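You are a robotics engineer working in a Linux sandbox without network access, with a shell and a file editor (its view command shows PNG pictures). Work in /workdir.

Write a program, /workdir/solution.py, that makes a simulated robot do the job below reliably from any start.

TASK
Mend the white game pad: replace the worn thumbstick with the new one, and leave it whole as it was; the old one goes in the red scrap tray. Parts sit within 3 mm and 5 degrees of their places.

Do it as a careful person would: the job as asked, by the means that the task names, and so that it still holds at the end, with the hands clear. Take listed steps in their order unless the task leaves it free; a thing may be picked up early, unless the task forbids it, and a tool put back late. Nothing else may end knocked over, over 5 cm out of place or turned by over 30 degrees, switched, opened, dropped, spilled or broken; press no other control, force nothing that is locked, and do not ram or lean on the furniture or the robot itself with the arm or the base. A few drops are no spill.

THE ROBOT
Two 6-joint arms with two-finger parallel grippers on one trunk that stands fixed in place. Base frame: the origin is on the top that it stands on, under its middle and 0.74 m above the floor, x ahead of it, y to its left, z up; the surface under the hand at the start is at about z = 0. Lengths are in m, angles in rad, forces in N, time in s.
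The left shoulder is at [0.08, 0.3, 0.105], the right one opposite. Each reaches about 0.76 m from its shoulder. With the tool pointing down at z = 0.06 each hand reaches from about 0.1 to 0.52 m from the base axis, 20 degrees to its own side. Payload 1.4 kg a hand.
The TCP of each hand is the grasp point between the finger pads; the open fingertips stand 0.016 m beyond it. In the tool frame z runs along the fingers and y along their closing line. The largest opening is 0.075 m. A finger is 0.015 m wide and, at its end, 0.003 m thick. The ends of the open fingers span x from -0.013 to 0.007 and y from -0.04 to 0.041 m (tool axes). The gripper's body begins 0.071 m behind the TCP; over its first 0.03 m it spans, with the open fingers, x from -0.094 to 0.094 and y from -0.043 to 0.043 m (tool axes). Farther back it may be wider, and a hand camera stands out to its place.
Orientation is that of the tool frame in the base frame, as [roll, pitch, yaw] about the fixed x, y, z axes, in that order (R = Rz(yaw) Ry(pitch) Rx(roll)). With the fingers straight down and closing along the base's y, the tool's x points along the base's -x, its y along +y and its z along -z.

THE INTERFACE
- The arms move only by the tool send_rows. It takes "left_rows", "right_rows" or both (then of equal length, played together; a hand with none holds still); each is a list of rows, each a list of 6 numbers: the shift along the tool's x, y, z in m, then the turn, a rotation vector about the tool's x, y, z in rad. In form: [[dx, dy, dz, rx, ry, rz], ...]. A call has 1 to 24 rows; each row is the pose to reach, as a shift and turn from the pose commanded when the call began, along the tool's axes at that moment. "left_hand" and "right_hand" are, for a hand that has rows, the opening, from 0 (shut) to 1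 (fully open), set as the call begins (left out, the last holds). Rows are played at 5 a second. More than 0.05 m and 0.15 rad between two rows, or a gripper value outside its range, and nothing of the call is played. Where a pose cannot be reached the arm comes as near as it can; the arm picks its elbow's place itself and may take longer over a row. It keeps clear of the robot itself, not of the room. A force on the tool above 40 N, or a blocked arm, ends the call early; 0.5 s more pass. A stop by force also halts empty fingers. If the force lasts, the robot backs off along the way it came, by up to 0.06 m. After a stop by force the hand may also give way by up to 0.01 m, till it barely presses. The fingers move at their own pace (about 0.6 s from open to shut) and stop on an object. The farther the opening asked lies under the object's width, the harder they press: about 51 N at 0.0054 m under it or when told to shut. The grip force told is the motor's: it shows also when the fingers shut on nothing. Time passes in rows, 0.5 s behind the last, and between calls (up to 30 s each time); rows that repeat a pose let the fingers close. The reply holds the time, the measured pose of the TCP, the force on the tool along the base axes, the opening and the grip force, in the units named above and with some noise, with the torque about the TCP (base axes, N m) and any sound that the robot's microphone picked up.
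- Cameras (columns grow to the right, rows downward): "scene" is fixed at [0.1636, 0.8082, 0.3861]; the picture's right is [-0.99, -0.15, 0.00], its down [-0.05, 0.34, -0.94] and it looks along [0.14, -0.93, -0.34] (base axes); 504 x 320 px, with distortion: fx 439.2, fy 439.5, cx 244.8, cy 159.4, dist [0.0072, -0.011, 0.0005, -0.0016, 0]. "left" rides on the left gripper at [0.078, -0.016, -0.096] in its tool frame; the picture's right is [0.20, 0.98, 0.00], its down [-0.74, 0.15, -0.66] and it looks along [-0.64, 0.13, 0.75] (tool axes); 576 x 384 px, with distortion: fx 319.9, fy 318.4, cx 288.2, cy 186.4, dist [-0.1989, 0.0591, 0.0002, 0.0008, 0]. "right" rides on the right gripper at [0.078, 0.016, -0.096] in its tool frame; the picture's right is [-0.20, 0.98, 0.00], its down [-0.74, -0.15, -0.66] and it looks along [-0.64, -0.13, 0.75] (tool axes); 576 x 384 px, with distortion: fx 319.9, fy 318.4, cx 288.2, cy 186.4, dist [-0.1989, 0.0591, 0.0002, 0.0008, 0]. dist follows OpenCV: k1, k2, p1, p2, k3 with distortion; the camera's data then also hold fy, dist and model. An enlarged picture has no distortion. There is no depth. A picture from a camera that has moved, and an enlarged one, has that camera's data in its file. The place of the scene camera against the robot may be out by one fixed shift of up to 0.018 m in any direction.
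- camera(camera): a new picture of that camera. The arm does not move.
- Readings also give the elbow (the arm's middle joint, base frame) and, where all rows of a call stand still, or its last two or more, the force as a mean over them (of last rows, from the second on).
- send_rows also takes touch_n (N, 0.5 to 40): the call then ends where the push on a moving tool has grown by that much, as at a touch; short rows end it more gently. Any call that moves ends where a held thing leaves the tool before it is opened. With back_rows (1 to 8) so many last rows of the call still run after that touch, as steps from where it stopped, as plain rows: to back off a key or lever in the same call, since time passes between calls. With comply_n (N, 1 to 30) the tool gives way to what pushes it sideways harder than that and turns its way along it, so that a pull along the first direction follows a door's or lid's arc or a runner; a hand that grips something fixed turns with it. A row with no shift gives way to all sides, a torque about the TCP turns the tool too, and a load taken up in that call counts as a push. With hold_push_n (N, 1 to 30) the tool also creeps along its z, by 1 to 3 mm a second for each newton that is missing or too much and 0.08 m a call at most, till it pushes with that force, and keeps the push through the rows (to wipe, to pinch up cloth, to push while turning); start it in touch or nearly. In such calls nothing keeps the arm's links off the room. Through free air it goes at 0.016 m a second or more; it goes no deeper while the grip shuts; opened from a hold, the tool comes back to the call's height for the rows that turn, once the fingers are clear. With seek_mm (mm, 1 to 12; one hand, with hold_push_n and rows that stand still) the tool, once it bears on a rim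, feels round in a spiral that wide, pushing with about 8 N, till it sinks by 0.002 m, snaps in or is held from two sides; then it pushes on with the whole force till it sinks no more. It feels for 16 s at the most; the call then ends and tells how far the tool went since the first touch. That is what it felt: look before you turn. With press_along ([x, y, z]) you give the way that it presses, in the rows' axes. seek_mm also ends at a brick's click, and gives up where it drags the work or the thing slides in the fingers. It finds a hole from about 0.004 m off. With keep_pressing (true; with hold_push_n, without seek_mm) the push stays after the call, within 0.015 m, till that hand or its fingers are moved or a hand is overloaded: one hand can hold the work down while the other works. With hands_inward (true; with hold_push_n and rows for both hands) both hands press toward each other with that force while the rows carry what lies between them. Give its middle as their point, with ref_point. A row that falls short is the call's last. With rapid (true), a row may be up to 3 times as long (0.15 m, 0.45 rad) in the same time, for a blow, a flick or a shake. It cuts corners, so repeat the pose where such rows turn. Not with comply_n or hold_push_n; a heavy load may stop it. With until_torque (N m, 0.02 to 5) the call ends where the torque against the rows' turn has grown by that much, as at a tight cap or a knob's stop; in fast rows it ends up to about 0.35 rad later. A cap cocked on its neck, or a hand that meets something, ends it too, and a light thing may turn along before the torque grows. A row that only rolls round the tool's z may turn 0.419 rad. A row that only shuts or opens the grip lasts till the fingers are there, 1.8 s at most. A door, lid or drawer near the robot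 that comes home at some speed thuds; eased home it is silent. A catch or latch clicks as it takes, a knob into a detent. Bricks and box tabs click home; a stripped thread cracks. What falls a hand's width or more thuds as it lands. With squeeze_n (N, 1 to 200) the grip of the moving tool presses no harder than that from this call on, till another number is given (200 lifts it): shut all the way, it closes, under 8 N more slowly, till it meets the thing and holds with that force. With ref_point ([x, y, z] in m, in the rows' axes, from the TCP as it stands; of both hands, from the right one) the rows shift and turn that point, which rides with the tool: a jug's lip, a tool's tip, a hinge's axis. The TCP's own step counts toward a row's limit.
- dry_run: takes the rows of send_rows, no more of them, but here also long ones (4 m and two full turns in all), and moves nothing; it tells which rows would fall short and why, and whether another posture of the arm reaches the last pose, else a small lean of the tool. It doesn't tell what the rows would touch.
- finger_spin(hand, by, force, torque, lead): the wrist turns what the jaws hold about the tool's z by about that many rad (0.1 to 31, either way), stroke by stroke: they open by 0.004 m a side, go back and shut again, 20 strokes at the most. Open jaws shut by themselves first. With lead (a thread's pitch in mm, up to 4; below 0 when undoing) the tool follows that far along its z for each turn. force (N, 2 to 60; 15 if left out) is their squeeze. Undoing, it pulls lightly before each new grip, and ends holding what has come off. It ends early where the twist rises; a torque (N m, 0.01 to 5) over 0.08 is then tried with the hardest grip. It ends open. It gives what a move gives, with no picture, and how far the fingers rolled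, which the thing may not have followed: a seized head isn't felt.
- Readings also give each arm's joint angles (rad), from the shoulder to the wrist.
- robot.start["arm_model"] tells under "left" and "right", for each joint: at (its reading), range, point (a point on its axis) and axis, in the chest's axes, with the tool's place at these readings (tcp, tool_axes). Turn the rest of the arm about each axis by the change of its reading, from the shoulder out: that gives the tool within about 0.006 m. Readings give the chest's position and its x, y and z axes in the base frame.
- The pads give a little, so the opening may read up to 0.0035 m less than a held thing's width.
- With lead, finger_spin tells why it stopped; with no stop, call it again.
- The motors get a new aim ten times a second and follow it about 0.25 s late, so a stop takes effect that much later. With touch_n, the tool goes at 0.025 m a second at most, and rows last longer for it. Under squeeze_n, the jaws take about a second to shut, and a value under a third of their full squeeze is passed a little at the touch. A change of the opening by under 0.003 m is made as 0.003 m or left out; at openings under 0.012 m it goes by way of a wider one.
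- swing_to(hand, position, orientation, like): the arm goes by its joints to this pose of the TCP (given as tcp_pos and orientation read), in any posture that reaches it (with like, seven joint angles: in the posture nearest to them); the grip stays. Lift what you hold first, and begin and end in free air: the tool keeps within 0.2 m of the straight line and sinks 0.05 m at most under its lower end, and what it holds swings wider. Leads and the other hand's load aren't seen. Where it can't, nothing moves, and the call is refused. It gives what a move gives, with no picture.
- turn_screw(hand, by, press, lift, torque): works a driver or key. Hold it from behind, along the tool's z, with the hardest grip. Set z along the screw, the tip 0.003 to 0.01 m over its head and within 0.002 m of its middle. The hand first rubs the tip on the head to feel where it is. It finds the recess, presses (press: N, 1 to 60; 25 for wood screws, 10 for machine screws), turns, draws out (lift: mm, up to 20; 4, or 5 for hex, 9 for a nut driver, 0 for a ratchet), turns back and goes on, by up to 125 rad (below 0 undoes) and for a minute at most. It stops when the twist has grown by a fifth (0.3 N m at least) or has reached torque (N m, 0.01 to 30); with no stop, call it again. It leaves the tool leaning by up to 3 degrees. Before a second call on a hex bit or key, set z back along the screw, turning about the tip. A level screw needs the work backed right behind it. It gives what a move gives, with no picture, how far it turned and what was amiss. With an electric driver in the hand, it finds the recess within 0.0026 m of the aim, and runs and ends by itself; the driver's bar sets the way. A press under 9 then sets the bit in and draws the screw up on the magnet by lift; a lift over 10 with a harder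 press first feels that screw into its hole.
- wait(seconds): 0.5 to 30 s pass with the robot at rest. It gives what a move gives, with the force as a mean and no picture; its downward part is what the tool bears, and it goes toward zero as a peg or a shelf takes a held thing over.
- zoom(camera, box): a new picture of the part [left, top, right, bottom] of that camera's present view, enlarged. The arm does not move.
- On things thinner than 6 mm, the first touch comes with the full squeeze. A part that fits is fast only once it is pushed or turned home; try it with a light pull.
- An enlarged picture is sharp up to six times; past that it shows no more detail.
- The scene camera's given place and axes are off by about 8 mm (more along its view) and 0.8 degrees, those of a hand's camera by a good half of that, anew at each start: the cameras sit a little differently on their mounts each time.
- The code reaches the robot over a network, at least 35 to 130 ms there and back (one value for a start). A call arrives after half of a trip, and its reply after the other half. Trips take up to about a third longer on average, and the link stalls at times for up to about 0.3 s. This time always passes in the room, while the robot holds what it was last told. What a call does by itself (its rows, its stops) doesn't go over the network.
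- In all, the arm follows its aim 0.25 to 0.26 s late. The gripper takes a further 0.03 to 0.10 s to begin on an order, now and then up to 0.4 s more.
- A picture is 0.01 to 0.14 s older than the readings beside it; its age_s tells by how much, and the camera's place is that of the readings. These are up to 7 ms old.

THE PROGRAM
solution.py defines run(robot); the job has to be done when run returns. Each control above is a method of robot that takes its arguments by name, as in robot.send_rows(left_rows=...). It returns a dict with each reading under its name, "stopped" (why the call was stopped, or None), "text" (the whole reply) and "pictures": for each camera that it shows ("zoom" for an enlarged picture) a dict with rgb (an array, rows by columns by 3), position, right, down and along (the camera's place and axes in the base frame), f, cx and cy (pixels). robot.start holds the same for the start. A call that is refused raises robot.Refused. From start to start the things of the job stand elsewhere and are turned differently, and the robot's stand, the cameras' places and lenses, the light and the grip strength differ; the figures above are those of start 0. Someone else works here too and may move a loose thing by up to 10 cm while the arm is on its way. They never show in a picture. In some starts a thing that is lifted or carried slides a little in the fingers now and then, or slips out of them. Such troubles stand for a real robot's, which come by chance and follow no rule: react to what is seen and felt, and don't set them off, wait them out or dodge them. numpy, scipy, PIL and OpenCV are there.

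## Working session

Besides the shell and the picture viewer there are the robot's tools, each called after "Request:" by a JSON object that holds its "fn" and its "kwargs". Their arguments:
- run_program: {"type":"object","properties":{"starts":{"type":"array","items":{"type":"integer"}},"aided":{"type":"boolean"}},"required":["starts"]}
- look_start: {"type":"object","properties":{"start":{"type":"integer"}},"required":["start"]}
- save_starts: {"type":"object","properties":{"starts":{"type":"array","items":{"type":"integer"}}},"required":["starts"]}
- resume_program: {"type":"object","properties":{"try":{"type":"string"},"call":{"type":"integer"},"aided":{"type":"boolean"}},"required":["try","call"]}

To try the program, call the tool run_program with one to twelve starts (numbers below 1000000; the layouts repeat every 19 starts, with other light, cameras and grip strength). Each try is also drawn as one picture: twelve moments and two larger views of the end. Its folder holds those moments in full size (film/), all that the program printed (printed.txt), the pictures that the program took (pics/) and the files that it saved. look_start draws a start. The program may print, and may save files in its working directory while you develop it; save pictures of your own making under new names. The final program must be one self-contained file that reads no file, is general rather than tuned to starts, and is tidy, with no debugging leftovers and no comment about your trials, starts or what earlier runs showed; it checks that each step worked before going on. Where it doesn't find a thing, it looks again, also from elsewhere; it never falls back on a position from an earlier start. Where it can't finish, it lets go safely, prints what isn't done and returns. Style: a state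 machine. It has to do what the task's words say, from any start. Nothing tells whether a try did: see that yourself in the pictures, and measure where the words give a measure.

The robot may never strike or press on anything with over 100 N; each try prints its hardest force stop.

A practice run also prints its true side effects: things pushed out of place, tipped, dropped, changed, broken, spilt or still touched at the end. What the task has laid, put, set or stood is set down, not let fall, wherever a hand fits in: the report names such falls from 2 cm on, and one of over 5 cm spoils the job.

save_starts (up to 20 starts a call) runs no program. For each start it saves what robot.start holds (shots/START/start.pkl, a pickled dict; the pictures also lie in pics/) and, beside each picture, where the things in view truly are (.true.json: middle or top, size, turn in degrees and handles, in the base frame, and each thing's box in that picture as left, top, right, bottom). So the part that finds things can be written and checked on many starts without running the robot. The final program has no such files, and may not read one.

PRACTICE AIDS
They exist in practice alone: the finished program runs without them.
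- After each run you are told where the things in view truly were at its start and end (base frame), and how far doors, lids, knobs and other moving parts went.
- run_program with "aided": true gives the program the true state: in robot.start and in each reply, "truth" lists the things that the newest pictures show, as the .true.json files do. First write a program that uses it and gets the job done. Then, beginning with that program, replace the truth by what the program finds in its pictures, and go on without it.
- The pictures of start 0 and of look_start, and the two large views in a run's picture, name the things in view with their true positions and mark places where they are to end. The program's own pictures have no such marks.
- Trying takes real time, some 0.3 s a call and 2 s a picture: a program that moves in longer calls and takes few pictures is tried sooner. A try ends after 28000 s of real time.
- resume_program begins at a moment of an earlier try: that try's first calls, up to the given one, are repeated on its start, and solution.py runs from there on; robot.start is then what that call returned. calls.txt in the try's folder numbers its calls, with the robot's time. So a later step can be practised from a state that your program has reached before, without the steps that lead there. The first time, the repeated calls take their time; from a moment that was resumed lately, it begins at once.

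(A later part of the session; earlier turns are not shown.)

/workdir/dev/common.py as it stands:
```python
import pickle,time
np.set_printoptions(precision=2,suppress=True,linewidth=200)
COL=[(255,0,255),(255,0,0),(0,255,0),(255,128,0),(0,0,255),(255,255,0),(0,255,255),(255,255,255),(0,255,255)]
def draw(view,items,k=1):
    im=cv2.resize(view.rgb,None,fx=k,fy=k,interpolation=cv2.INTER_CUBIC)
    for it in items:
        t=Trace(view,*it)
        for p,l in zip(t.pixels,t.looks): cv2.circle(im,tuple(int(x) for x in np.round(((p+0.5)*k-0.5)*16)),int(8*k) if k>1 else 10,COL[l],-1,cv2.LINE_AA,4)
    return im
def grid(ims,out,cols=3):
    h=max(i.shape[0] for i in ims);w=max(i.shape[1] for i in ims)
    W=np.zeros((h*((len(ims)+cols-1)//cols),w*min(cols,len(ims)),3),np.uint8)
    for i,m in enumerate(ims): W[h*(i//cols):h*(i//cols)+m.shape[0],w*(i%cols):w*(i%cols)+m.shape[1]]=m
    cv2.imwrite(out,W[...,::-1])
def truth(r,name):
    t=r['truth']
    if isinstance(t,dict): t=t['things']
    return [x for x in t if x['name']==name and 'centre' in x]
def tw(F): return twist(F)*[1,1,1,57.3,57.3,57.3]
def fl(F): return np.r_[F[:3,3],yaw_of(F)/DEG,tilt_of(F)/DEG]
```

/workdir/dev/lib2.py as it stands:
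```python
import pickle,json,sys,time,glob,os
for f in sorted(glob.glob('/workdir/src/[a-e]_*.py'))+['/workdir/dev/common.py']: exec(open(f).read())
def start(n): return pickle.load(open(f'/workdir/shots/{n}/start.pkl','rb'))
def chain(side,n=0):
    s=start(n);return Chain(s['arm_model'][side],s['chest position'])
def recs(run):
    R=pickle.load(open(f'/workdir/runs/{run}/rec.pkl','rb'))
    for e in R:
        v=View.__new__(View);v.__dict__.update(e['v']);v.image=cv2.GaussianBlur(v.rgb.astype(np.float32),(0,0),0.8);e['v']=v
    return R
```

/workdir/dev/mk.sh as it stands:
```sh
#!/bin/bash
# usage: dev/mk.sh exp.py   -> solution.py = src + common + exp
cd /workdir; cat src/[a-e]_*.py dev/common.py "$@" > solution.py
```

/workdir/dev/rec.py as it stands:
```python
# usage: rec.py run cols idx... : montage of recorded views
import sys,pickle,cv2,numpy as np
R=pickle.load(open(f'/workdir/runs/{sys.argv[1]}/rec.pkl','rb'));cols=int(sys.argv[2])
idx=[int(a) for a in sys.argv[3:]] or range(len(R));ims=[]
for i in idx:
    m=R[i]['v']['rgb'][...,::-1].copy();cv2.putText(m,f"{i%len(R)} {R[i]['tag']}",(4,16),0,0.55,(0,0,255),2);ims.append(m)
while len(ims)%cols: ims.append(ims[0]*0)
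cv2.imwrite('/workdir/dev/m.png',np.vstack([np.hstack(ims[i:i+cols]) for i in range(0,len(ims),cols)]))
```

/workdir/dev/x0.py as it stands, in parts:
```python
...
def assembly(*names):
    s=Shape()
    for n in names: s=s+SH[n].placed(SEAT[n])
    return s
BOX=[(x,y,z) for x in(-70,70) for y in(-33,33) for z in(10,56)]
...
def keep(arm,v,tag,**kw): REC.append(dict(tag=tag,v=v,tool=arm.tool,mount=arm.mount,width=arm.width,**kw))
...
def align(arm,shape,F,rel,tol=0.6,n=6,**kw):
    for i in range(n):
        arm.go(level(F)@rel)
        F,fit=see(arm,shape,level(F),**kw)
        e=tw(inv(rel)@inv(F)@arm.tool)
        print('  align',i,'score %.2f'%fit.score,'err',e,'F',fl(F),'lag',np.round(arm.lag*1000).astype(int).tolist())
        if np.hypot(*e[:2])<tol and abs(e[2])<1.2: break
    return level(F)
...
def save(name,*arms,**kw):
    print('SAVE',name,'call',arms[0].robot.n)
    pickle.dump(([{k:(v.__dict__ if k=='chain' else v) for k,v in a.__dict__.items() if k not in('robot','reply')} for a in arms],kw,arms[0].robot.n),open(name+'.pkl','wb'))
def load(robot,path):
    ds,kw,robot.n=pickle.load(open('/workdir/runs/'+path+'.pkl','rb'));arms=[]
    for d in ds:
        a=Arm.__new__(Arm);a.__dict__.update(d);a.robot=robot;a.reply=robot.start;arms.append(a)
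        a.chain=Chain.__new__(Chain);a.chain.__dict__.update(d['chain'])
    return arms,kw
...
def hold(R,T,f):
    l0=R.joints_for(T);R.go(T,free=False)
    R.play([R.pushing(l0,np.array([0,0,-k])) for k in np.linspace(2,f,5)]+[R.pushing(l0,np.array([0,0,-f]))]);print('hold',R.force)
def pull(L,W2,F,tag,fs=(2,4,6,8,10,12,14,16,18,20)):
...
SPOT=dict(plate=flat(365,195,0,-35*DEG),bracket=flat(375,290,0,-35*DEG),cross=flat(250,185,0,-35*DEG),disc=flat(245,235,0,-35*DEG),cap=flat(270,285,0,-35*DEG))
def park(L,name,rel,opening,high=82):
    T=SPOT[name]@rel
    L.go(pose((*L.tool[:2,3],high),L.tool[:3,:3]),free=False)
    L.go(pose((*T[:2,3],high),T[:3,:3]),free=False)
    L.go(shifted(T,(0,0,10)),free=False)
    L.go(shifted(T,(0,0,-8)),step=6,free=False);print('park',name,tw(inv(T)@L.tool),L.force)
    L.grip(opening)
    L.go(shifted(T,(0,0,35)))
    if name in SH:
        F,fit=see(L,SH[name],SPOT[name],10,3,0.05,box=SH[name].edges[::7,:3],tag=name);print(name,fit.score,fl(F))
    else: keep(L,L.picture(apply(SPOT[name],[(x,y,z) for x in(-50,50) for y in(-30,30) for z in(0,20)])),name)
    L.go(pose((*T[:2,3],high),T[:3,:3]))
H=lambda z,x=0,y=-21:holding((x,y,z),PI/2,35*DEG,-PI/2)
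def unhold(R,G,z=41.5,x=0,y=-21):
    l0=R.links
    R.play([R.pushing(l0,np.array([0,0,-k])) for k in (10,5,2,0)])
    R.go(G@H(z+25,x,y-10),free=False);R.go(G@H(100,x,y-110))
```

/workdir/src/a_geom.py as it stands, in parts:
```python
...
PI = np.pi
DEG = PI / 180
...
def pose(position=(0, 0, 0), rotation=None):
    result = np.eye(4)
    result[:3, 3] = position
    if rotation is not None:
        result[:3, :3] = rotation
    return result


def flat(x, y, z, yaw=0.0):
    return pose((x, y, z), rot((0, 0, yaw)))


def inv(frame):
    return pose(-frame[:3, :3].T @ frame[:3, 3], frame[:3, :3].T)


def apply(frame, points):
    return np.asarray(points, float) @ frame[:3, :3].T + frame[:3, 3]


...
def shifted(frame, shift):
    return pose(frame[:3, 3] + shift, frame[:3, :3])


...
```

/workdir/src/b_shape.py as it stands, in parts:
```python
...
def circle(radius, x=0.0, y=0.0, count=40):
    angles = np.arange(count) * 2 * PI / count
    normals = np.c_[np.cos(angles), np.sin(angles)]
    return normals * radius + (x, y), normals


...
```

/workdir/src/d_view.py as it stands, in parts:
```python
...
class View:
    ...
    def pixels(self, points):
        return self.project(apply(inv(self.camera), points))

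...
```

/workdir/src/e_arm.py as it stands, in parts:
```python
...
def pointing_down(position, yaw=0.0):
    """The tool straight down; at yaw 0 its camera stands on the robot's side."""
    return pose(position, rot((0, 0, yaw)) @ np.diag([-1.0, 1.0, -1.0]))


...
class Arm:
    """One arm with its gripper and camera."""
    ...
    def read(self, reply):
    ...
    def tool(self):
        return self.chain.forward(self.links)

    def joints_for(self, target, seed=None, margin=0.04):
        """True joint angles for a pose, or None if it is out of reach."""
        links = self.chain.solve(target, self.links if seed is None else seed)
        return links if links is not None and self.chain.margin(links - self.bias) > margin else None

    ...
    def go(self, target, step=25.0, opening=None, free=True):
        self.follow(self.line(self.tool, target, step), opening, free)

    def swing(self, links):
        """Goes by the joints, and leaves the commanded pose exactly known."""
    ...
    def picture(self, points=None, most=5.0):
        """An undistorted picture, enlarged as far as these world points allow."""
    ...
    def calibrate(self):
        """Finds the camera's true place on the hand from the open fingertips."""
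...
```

Request:
{"fn": "resume_program", "kwargs": {"try": "018_start2", "call": 70}}

```text
start 2: the program ran to its end; ended at 141 s after 51 calls; force stops 0; side effects: gamepad plate is still touched; picture: runs/020_start2/film.png
truly, at the start (base frame, m): game pad body middle [0.354, 0.169, 0.029], turned -81.0 degrees; thumbstick middle [0.225, -0.095, 0.027], turned -90.0 degrees; thumbstick middle [0.373, 0.146, 0.041], turned -81.0 degrees; stick bracket middle [0.374, 0.172, 0.029], turned -81.0 degrees; face plate middle [0.376, 0.172, 0.033], turned -81.0 degrees; direction cross middle [0.377, 0.224, 0.051], turned -81.0 degrees; button disc middle [0.393, 0.123, 0.052], turned -81.0 degrees; worn thumbstick middle [0.365, 0.197, 0.041], turned -81.0 degrees; red scrap tray middle [0.305, -0.19, 0.019], turned -90.0 degrees; beige work mat middle [0.305, 0.065, 0.003], turned -90.0 degrees; white usb plug middle [0.386, 0.55, 0.006], turned -180.0 degrees; white usb plug middle [0.424, 0.55, 0.006], turned 180.0 degrees; black video plug middle [0.349, 0.55, 0.006], turned 180.0 degrees; blue usb plug middle [0.461, 0.55, 0.006], turned -180.0 degrees; blue usb plug middle [0.499, 0.55, 0.006], turned 180.0 degrees; game pad leaflet middle [0.619, -0.033, 0.133], turned -83.0 degrees
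truly, at the end (base frame, m): game pad body middle [0.301, 0.046, 0.071], turned -34.0 degrees; thumbstick middle [0.225, -0.095, 0.027], turned -90.0 degrees; thumbstick middle [0.331, 0.044, 0.082], turned -34.0 degrees; stick bracket middle [0.312, 0.062, 0.071], turned -35.0 degrees; face plate middle [0.313, 0.064, 0.075], turned -34.0 degrees; direction cross middle [0.243, 0.182, 0.011], turned -34.0 degrees; button disc middle [0.236, 0.232, 0.011], turned -34.0 degrees; worn thumbstick middle [0.289, 0.073, 0.083], turned -34.0 degrees; beige work mat middle [0.305, 0.065, 0.003], turned -90.0 degrees; red scrap tray middle [0.305, -0.19, 0.019], turned -90.0 degrees; game pad leaflet middle [0.619, -0.033, 0.133], turned -83.0 degrees
park cross [ 1.98  0.56 -0.39  0.06  0.66 -0.01] [ 2.7  1.2 13.5]
cross 0.5951444898018727 [249.99 185.22  -0.01 -34.89   0.  ]
  align 0 score 0.70 err [-0.06  1.25 -0.43  0.34 -1.01  0.16] F [320.45  70.75   0.   -34.76   0.01] lag [[-7, -22, -26, -23, -11, -11], [6, 28, 15, 25, 13, 14]]
  align 0 score 0.63 err [ 0.74  0.41  0.24  0.17 -0.04 -0.05] F [320.47  70.61  -0.   -34.7    0.01] lag [[-7, -22, -26, -20, -11, -11], [6, 29, 11, 25, 14, 14]]
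w 22.700000000000003 38.5
3 tool [ 0.29  0.72  0.    0.    0.05 -0.08] F [-1.4  0.7 -2.7] w 22.700000000000003 []
4 tool [ 0.53  0.93  0.06 -0.    0.04 -0.09] F [-5.3  4.2 -5.2] w 22.700000000000003 []
5 tool [-0.12  0.85 -2.8  -0.01  0.03 -0.09] F [-2.5  3.2 -3.8] w 22.700000000000003 ['heard: pop']
6 tool [-0.2   0.47 -2.92 -0.01  0.03 -0.07] F [-0.2  0.3 -2. ] w 22.700000000000003 []
7 tool [ 0.35  0.02 -4.06 -0.01  0.03 -0.05] F [-1.9  0.8 -2.8] w 22.700000000000003 []
pad 0.59 [ 0.3   0.28 -1.11  0.4  -0.76 -0.45]
park disc [ 1.44  0.49  1.44  0.28  1.57 -0.21] [ 3.3 -2.  13.1]
disc 0.8130898877992182 [244.45 235.49   0.01 -35.22   0.01]
  align 0 score 0.67 err [ 1.24  1.41  0.94 -0.06  0.04 -0.4 ] F [320.6   70.33  -0.   -34.87   0.  ] lag [[-10, -22, -26, -20, -7, -16], [5, 29, 11, 26, 14, 14]]
  align 0 score 0.68 err [ 1.46  1.56  0.43 -0.05  0.24  0.03] F [320.81  70.13  -0.   -34.94   0.  ] lag [[-10, -22, -26, -21, -7, -13], [7, 28, 10, 26, 14, 14]]
  align 1 score 0.66 err [-0.68  0.13  0.4  -0.05 -0.08 -0.04] F [320.76  70.02  -0.   -34.89   0.  ] lag [[-10, -22, -25, -21, -7, -13], [7, 27, 10, 26, 14, 13]]
w 57.5 28.8
SAVE s4 call 110
4 [-0.88 -0.42 -2.59 -0.   -0.13  0.05] [-2.3  1.9 -5.4]
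10 [-0.57  0.58 -7.48 -0.13  0.16 -0.07] [-1.9  0.2 -5.5]
20 [ -1.14  -0.99 -14.65   0.02   0.15   0.1 ] [ 0.9 -0.4 -5.9]
35 [ -0.71   0.38 -28.57  -0.07   0.68  -0.06] [-1.4  0.6 -4.9]
50 [ -1.4   -0.63 -42.19  -0.13   0.67   0.11] [ 0.2  0.1 -5.9]
SAVE s5 call 121
```

```bash
cd /workdir && cat > dev/x6.py <<'E'
def main(robot):
    L=Arm(robot,'left');R=Arm(robot,'right')
    R.swing(R.joints_for(pointing_down((330,-280,80),0.3)));R.calibrate()
    L.swing(L.joints_for(pointing_down((330,160,130),-0.6)));L.calibrate()
    # right camera looking level at the left gripper
    C=pose((330,-130,170),np.c_[(-1,0,0),(0,0,1),(0,1,0)])
    T=C@inv(R.mount);q=R.joints_for(T);print(T,q)
    R.swing(q)
    for yaw,w in((0,75),(-PI/2,75),(-PI/2,0),(-PI/4,30)):
        L.go(pointing_down((330,130,130),yaw),opening=w)
        keep(R,R.picture(apply(L.tool,[(x,y,z) for x in(-100,100) for y in(-100,100) for z in(20,-160)])),'g',other=L.tool,w=L.width)
E
dev/mk.sh dev/x0.py dev/x6.py
```

```text
(no output)
```

Request:
{"fn": "run_program", "kwargs": {"starts": [1], "aided": true}}

```text
start 1: the program ran to its end; ended at 16 s after 13 calls; force stops 0; side effects: none; picture: runs/021_start1/film.png
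truly, at the start (base frame, m): game pad body middle [0.312, 0.154, 0.029], turned -68.0 degrees; thumbstick middle [0.275, -0.145, 0.027], turned -90.0 degrees; thumbstick middle [0.336, 0.136, 0.041], turned -68.0 degrees; face plate middle [0.333, 0.162, 0.033], turned -68.0 degrees; direction cross middle [0.322, 0.213, 0.051], turned -68.0 degrees; button disc middle [0.36, 0.119, 0.052], turned -68.0 degrees; worn thumbstick middle [0.317, 0.184, 0.041], turned -68.0 degrees; red scrap tray top [0.355, -0.24, 0.01], turned -90.0 degrees; red scrap tray middle [0.355, -0.24, 0.019], turned -90.0 degrees; black video plug middle [0.399, 0.5, 0.006], turned 180.0 degrees; black video plug middle [0.361, 0.5, 0.006], turned -180.0 degrees; white usb plug middle [0.436, 0.5, 0.006], turned -180.0 degrees; yellow network plug middle [0.324, 0.498, 0.007], turned 180.0 degrees; white usb plug middle [0.474, 0.5, 0.006], turned 180.0 degrees; yellow network plug middle [0.286, 0.498, 0.007], turned -180.0 degrees; blue usb plug middle [0.511, 0.5, 0.006], turned -180.0 degrees
truly, at the end (base frame, m): game pad body middle [0.312, 0.154, 0.029], turned -68.0 degrees; thumbstick middle [0.275, -0.145, 0.027], turned -90.0 degrees; thumbstick middle [0.336, 0.136, 0.041], turned -68.0 degrees; stick bracket middle [0.33, 0.161, 0.029], turned -68.0 degrees; face plate middle [0.333, 0.162, 0.033], turned -68.0 degrees; direction cross middle [0.322, 0.213, 0.051], turned -68.0 degrees; button disc middle [0.36, 0.119, 0.052], turned -68.0 degrees; worn thumbstick middle [0.317, 0.184, 0.041], turned -68.0 degrees; red scrap tray top [0.355, -0.24, 0.01], turned -90.0 degrees; beige work mat middle [0.355, 0.015, 0.003], turned -90.0 degrees; red scrap tray middle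 [0.355, -0.24, 0.019], turned -90.0 degrees; game pad leaflet middle [0.683, -0.1, 0.133], turned -89.0 degrees; yellow network plug middle [0.324, 0.498, 0.007], turned 180.0 degrees; black video plug middle [0.361, 0.5, 0.006], turned -180.0 degrees; yellow network plug middle [0.286, 0.498, 0.007], turned -180.0 degrees; black video plug middle [0.399, 0.5, 0.006], turned 180.0 degrees
[[  0.2   -0.98  -0.   329.42]
 [ -0.64  -0.13   0.75  -5.34]
 [ -0.74  -0.15  -0.66 164.18]
 [  0.     0.     0.     1.  ]] [ 0.65  0.05  1.75  0.74  0.92 -0.92]
```

```bash
cd /workdir && python3 dev/rec.py 021_start1 2
```

```text
(no output)
```

View /workdir/dev/m.png

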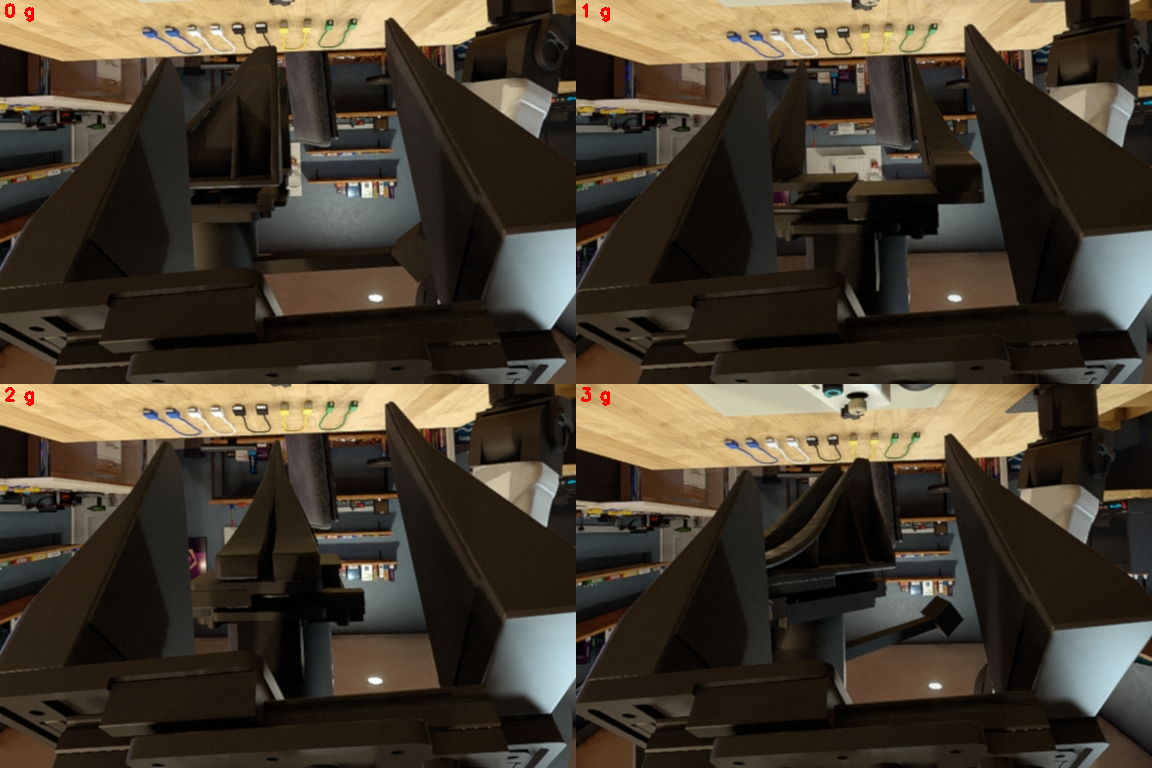

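```bash
cd /workdir && cat >> dev/lib2.py <<'E'
def ortho(v,F,z,ext=(-100,100,-95,45),k=4,step=10):
    xs=np.arange(ext[0],ext[1],1/k);ys=np.arange(ext[3],ext[2],-1/k)
    X,Y=np.meshgrid(xs,ys);P=apply(F,np.stack([X,Y,X*0+z],-1))
    im=cv2.remap(v.rgb,v.pixels(P).astype(np.float32),None,cv2.INTER_CUBIC)
    im=(255*(im/255.)**0.6).astype(np.uint8)
    for x in range(int(np.ceil(ext[0]/step))*step,ext[1],step):
        for y in range(int(np.ceil(ext[2]/step))*step,ext[3],step):
            cv2.circle(im,(int((x-ext[0])*k),int((ext[3]-y)*k)),2 if x%50==0 and y%50==0 else 1,(255,0,0),-1)
    return im
E
cat > dev/t13.py <<'E'
exec(open('dev/lib2.py').read())
R=recs('016_start2')
for i,e in enumerate(R): print(i,e['tag'],e.get('score'),None if 'frame' not in e else (inv(e['frame'])@e['v'].camera)[:3,3])
grid([ortho(R[i]['v'],R[i]['frame'],14) for i in(0,6,7,8)],'dev/m.png',2)
E
python3 dev/t13.py
```

```text
0  0.7303943520883233 [-79.08 -25.97 190.13]
1  0.7125926157265072 [-83.28 -20.52 167.67]
2  0.7129884873690608 [-84.32 -20.91 166.4 ]
3  0.7141465174306918 [-84.17 -20.73 168.22]
4  0.6923805421823167 [-83.88 -19.75 139.86]
5  0.7027367703936932 [-84.43 -20.43 139.8 ]
6  0.7347920051505373 [-80.67 -21.51 183.19]
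7  0.7429484263197564 [ 88.53 -94.5  177.58]
8  0.7562665327696667 [  80.42 -101.05  145.34]
9  0.7570825661716558 [  79.62 -100.2   145.8 ]
10  0.7626614159681235 [  82.4  -100.77  128.97]
11  0.7691967320672478 [ 81.01 -99.78 130.65]
12 press0 None None
13 press3 None None
14 press6 None None
15 press9 None None
16 press12 None None
17 press15 None None
```

View /workdir/dev/m.png

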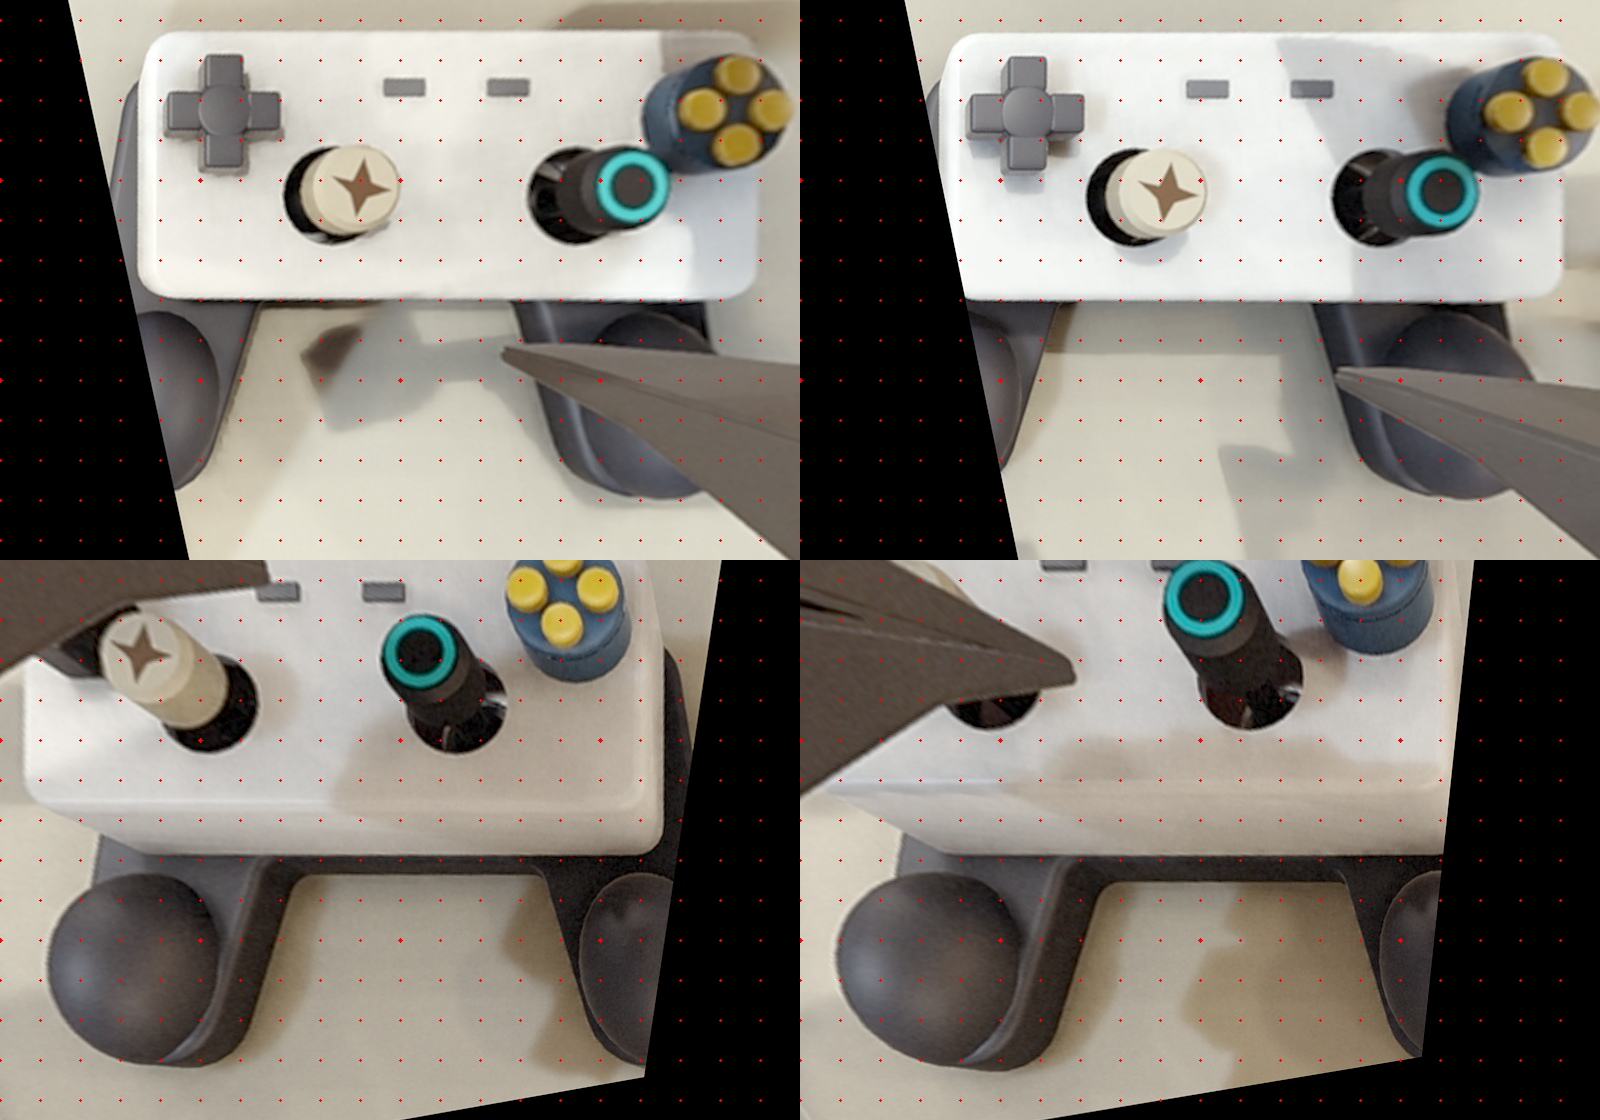

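```bash
cd /workdir && cat >> dev/x0.py <<'E'
def touch(R,T,n=12):
    T0=R.tool
    for i in range(n):
        R.go(shifted(T,(0,0,-2*i)),free=False);z=R.tool[2,3]-T[2,3]
        print('touch',-2*i,'%.1f'%z,R.force)
        if z>-2*i+3: break
    return R.tool
E
cat > dev/x7.py <<'E'
def main(robot):
    (L,R),k=load(robot,'020_start2/s4');F,G=k['F'],k['G']
    W=assembly('plate','worn','good')
    G=align(R,W,G,H(60,-62,-70),tol=3)
    G=align(R,W,G,H(36,-62,-55),tol=1.5)
    T=touch(R,G@H(32,-62,-55));print('tip',apply(inv(G)@T,(0,0,16)))
    hold(R,T,14)
    keep(R,R.picture(),'right');keep(L,L.picture(),'left')
    save('s5',L,R,F=F,G=G)
    pull(L,assembly('worn','good'),F,'pull',fs=range(3,20))
    T=F@pointing_down((0,0,40))
    for dz in (10,20,35,50):
        L.go(shifted(T,(0,0,dz)),step=6,free=False);print(dz,tw(inv(T)@L.tool),L.force)
        keep(L,L.picture(apply(F,BOX+[(-90,-85,0)])),'plate%d'%dz)
    keep(R,R.picture(apply(G,BOX+[(0,0,100)])),'right')
    save('s6',L,R,F=F,G=G)
E
dev/mk.sh dev/x0.py dev/x7.py
```

```text
(no output)
```

Request:
{"fn": "resume_program", "kwargs": {"try": "020_start2", "call": 110}}

```text
start 2: the program ran to its end; ended at 160 s after 30 calls; force stops 0; side effects: gamepad body is still touched; gamepad plate is still touched; picture: runs/022_start2/film.png
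truly, at the start (base frame, m): game pad body middle [0.354, 0.169, 0.029], turned -81.0 degrees; thumbstick middle [0.225, -0.095, 0.027], turned -90.0 degrees; thumbstick middle [0.373, 0.146, 0.041], turned -81.0 degrees; stick bracket middle [0.374, 0.172, 0.029], turned -81.0 degrees; face plate middle [0.376, 0.172, 0.033], turned -81.0 degrees; direction cross middle [0.377, 0.224, 0.051], turned -81.0 degrees; button disc middle [0.393, 0.123, 0.052], turned -81.0 degrees; worn thumbstick middle [0.365, 0.197, 0.041], turned -81.0 degrees; red scrap tray middle [0.305, -0.19, 0.019], turned -90.0 degrees; beige work mat middle [0.305, 0.065, 0.003], turned -90.0 degrees; white usb plug middle [0.386, 0.55, 0.006], turned -180.0 degrees; white usb plug middle [0.424, 0.55, 0.006], turned 180.0 degrees; black video plug middle [0.349, 0.55, 0.006], turned 180.0 degrees; blue usb plug middle [0.461, 0.55, 0.006], turned -180.0 degrees; blue usb plug middle [0.499, 0.55, 0.006], turned 180.0 degrees; game pad leaflet middle [0.619, -0.033, 0.133], turned -83.0 degrees
truly, at the end (base frame, m): game pad body middle [0.3, 0.048, 0.029], turned -34.0 degrees; thumbstick middle [0.225, -0.095, 0.027], turned -90.0 degrees; thumbstick middle [0.329, 0.046, 0.041], turned -34.0 degrees; stick bracket middle [0.311, 0.064, 0.029], turned -35.0 degrees; lock cap middle [0.317, 0.073, 0.038], turned -34.0 degrees; face plate middle [0.312, 0.066, 0.079], turned -34.0 degrees; direction cross middle [0.243, 0.182, 0.011], turned -34.0 degrees; button disc middle [0.236, 0.232, 0.011], turned -34.0 degrees; worn thumbstick middle [0.287, 0.075, 0.041], turned -34.0 degrees; beige work mat middle [0.305, 0.065, 0.003], turned -90.0 degrees; red scrap tray middle [0.305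, -0.19, 0.019], turned -90.0 degrees; game pad leaflet middle [0.619, -0.033, 0.133], turned -83.0 degrees
  align 0 score 0.55 err [ 0.4   2.9   0.8   0.13  1.5  -0.46] F [309.03  64.88   0.03 -33.15   0.01] lag [[-5, -21, -26, -20, -12, -14], [5, 21, 18, 20, 16, 17]]
  align 0 score 0.43 err [ 2.61  3.53  0.76 -0.32  0.64 -0.02] F [308.99  65.35   0.   -33.23   0.01] lag [[-6, -21, -26, -22, -14, -15], [5, 20, 17, 20, 16, 17]]
  align 1 score 0.49 err [ 0.22 -0.51 -0.28 -0.07  0.23 -0.01] F [309.42  65.21   0.   -33.27   0.01] lag [[-6, -21, -22, -22, -15, -15], [5, 20, 17, 18, 16, 17]]
touch 0 0.9 [-1.4  0.1  3.6]
touch -2 0.6 [0.5 0.2 4.3]
touch -4 0.6 [-1.2 -0.4  5.3]
tip [-63.16 -52.73  32.71]
hold [ 0.6  2.5 10.6]
SAVE s5 call 123
3 tool [-0.02  0.45  0.05 -0.01  0.11  0.  ] F [-2.1  0.6 -1.7] w 57.5 []
4 tool [ 0.05  0.49  0.09 -0.02  0.11 -0.  ] F [-1.8  1.6 -2.2] w 57.5 []
5 tool [ 0.11  0.53  0.35 -0.02  0.1  -0.  ] F [-3.   1.6 -3.5] w 57.5 []
6 tool [ 0.54  0.05  0.19 -0.02  0.22  0.03] F [-1.3  1.5 -1. ] w 57.5 ['heard: pop']
7 tool [-0.1   0.57 -2.34  0.1  -0.01 -0.09] F [ 1.   0.1 -3.4] w 57.5 []
8 tool [ 0.62  1.   -3.95 -0.03  0.26 -0.16] F [-1.6  0.5 -3.8] w 57.5 []
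9 tool [ 0.5   0.77 -4.18  0.09  0.18 -0.1 ] F [ 0.9 -0.8 -3.1] w 57.5 []
pad 0.32 [-1.66  0.68  0.52 -0.55  1.19 -0.29]
10 [ 0.76  0.51 -6.28 -0.07  0.43  0.02] [ 0.9  0.2 -4.3]
20 [  0.71  -0.64 -16.77  -0.16   0.7   -0.04] [ 0.1 -0.4 -4.2]
35 [ -0.27   1.69 -30.75  -0.02   0.69  -0.45] [-1.  -1.5 -3.8]
50 [  0.37   0.44 -45.67  -0.13   0.67   0.14] [ 0.8 -0.6 -3.3]
SAVE s6 call 140
```

```bash
cd /workdir && sed -i 's/L.go(shifted(T,(0,0,-8)),step=6/L.go(shifted(T,(0,0,-4)),step=6/' dev/x0.py && cat > dev/x8.py <<'E'
def main(robot):
    (L,R),k=load(robot,'022_start2/s6');F,G=k['F'],k['G']
    SPOT['plate']=flat(365,205,0,-35*DEG)
    park(L,'plate',pointing_down((0,0,26)),75,high=95)
    unhold(R,G,33,-62,-55)
    BIG=[(x,y,z) for x in(-90,90) for y in(-84,38) for z in(0,30)]
    keep(R,R.picture(apply(G,BIG)),'open',guess=G)
    R.go(G@H(90,0,-50));keep(R,R.picture(apply(G,BIG)),'open',guess=G);keep(R,R.picture(apply(G,BOX)),'open',guess=G)
    R.go(G@H(100,0,-190))
    for p,yaw in(((-20,0,115),0),((0,0,80),0),((0,-10,105),PI/2),((0,0,75),PI/3),((0,0,100),-PI/2),((30,0,90),-PI/4)):
        L.go(F@pointing_down(p,yaw))
        keep(L,L.picture(apply(F,BIG)),'open',guess=F);keep(L,L.picture(apply(F,[(x,y,z) for x in(-55,55) for y in(-25,25) for z in(14,50)])),'open',guess=F)
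    L.go(F@pointing_down((0,0,90)))
    save('s7',L,R,F=F,G=G)
E
dev/mk.sh dev/x0.py dev/x8.py
```

```text
(no output)
```

Request:
{"fn": "resume_program", "kwargs": {"try": "022_start2", "call": 140}}

```text
start 2: the program ran to its end; ended at 210 s after 36 calls; force stops 0; side effects: none; picture: runs/023_start2/film.png
truly, at the start (base frame, m): game pad body middle [0.354, 0.169, 0.029], turned -81.0 degrees; thumbstick middle [0.225, -0.095, 0.027], turned -90.0 degrees; thumbstick middle [0.373, 0.146, 0.041], turned -81.0 degrees; stick bracket middle [0.374, 0.172, 0.029], turned -81.0 degrees; face plate middle [0.376, 0.172, 0.033], turned -81.0 degrees; direction cross middle [0.377, 0.224, 0.051], turned -81.0 degrees; button disc middle [0.393, 0.123, 0.052], turned -81.0 degrees; worn thumbstick middle [0.365, 0.197, 0.041], turned -81.0 degrees; red scrap tray middle [0.305, -0.19, 0.019], turned -90.0 degrees; beige work mat middle [0.305, 0.065, 0.003], turned -90.0 degrees; white usb plug middle [0.386, 0.55, 0.006], turned -180.0 degrees; white usb plug middle [0.424, 0.55, 0.006], turned 180.0 degrees; black video plug middle [0.349, 0.55, 0.006], turned 180.0 degrees; blue usb plug middle [0.461, 0.55, 0.006], turned -180.0 degrees; blue usb plug middle [0.499, 0.55, 0.006], turned 180.0 degrees; game pad leaflet middle [0.619, -0.033, 0.133], turned -83.0 degrees
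truly, at the end (base frame, m): game pad body middle [0.3, 0.047, 0.029], turned -34.0 degrees; thumbstick middle [0.225, -0.095, 0.027], turned -90.0 degrees; thumbstick middle [0.329, 0.046, 0.041], turned -34.0 degrees; stick bracket middle [0.311, 0.064, 0.029], turned -35.0 degrees; lock cap middle [0.317, 0.073, 0.038], turned -34.0 degrees; face plate middle [0.355, 0.2, 0.019], turned -34.0 degrees; direction cross middle [0.243, 0.182, 0.011], turned -34.0 degrees; button disc middle [0.236, 0.232, 0.011], turned -34.0 degrees; worn thumbstick middle [0.287, 0.075, 0.041], turned -34.0 degrees; red scrap tray top [0.305, -0.19, 0.01], turned -90.0 degrees; beige work mat middle [0.305, 0.065, 0.003], turned -90.0 degrees; red scrap tray middle [0.305, -0.19, 0.019], turned -90.0 degrees; game pad leaflet middle [0.619, -0.033, 0.133], turned -83.0 degrees
park plate [ 0.91 -0.07  0.79  0.04  0.69  0.09] [-0.1 -0.8  6.3]
plate 0.7309909091343327 [364.61 205.19  -0.02 -35.08   0.  ]
SAVE s7 call 176
```

```bash
cd /workdir && python3 dev/rec.py 023_start2 3 0 3 4 7 8 9 11 13 15
```

```text
(no output)
```

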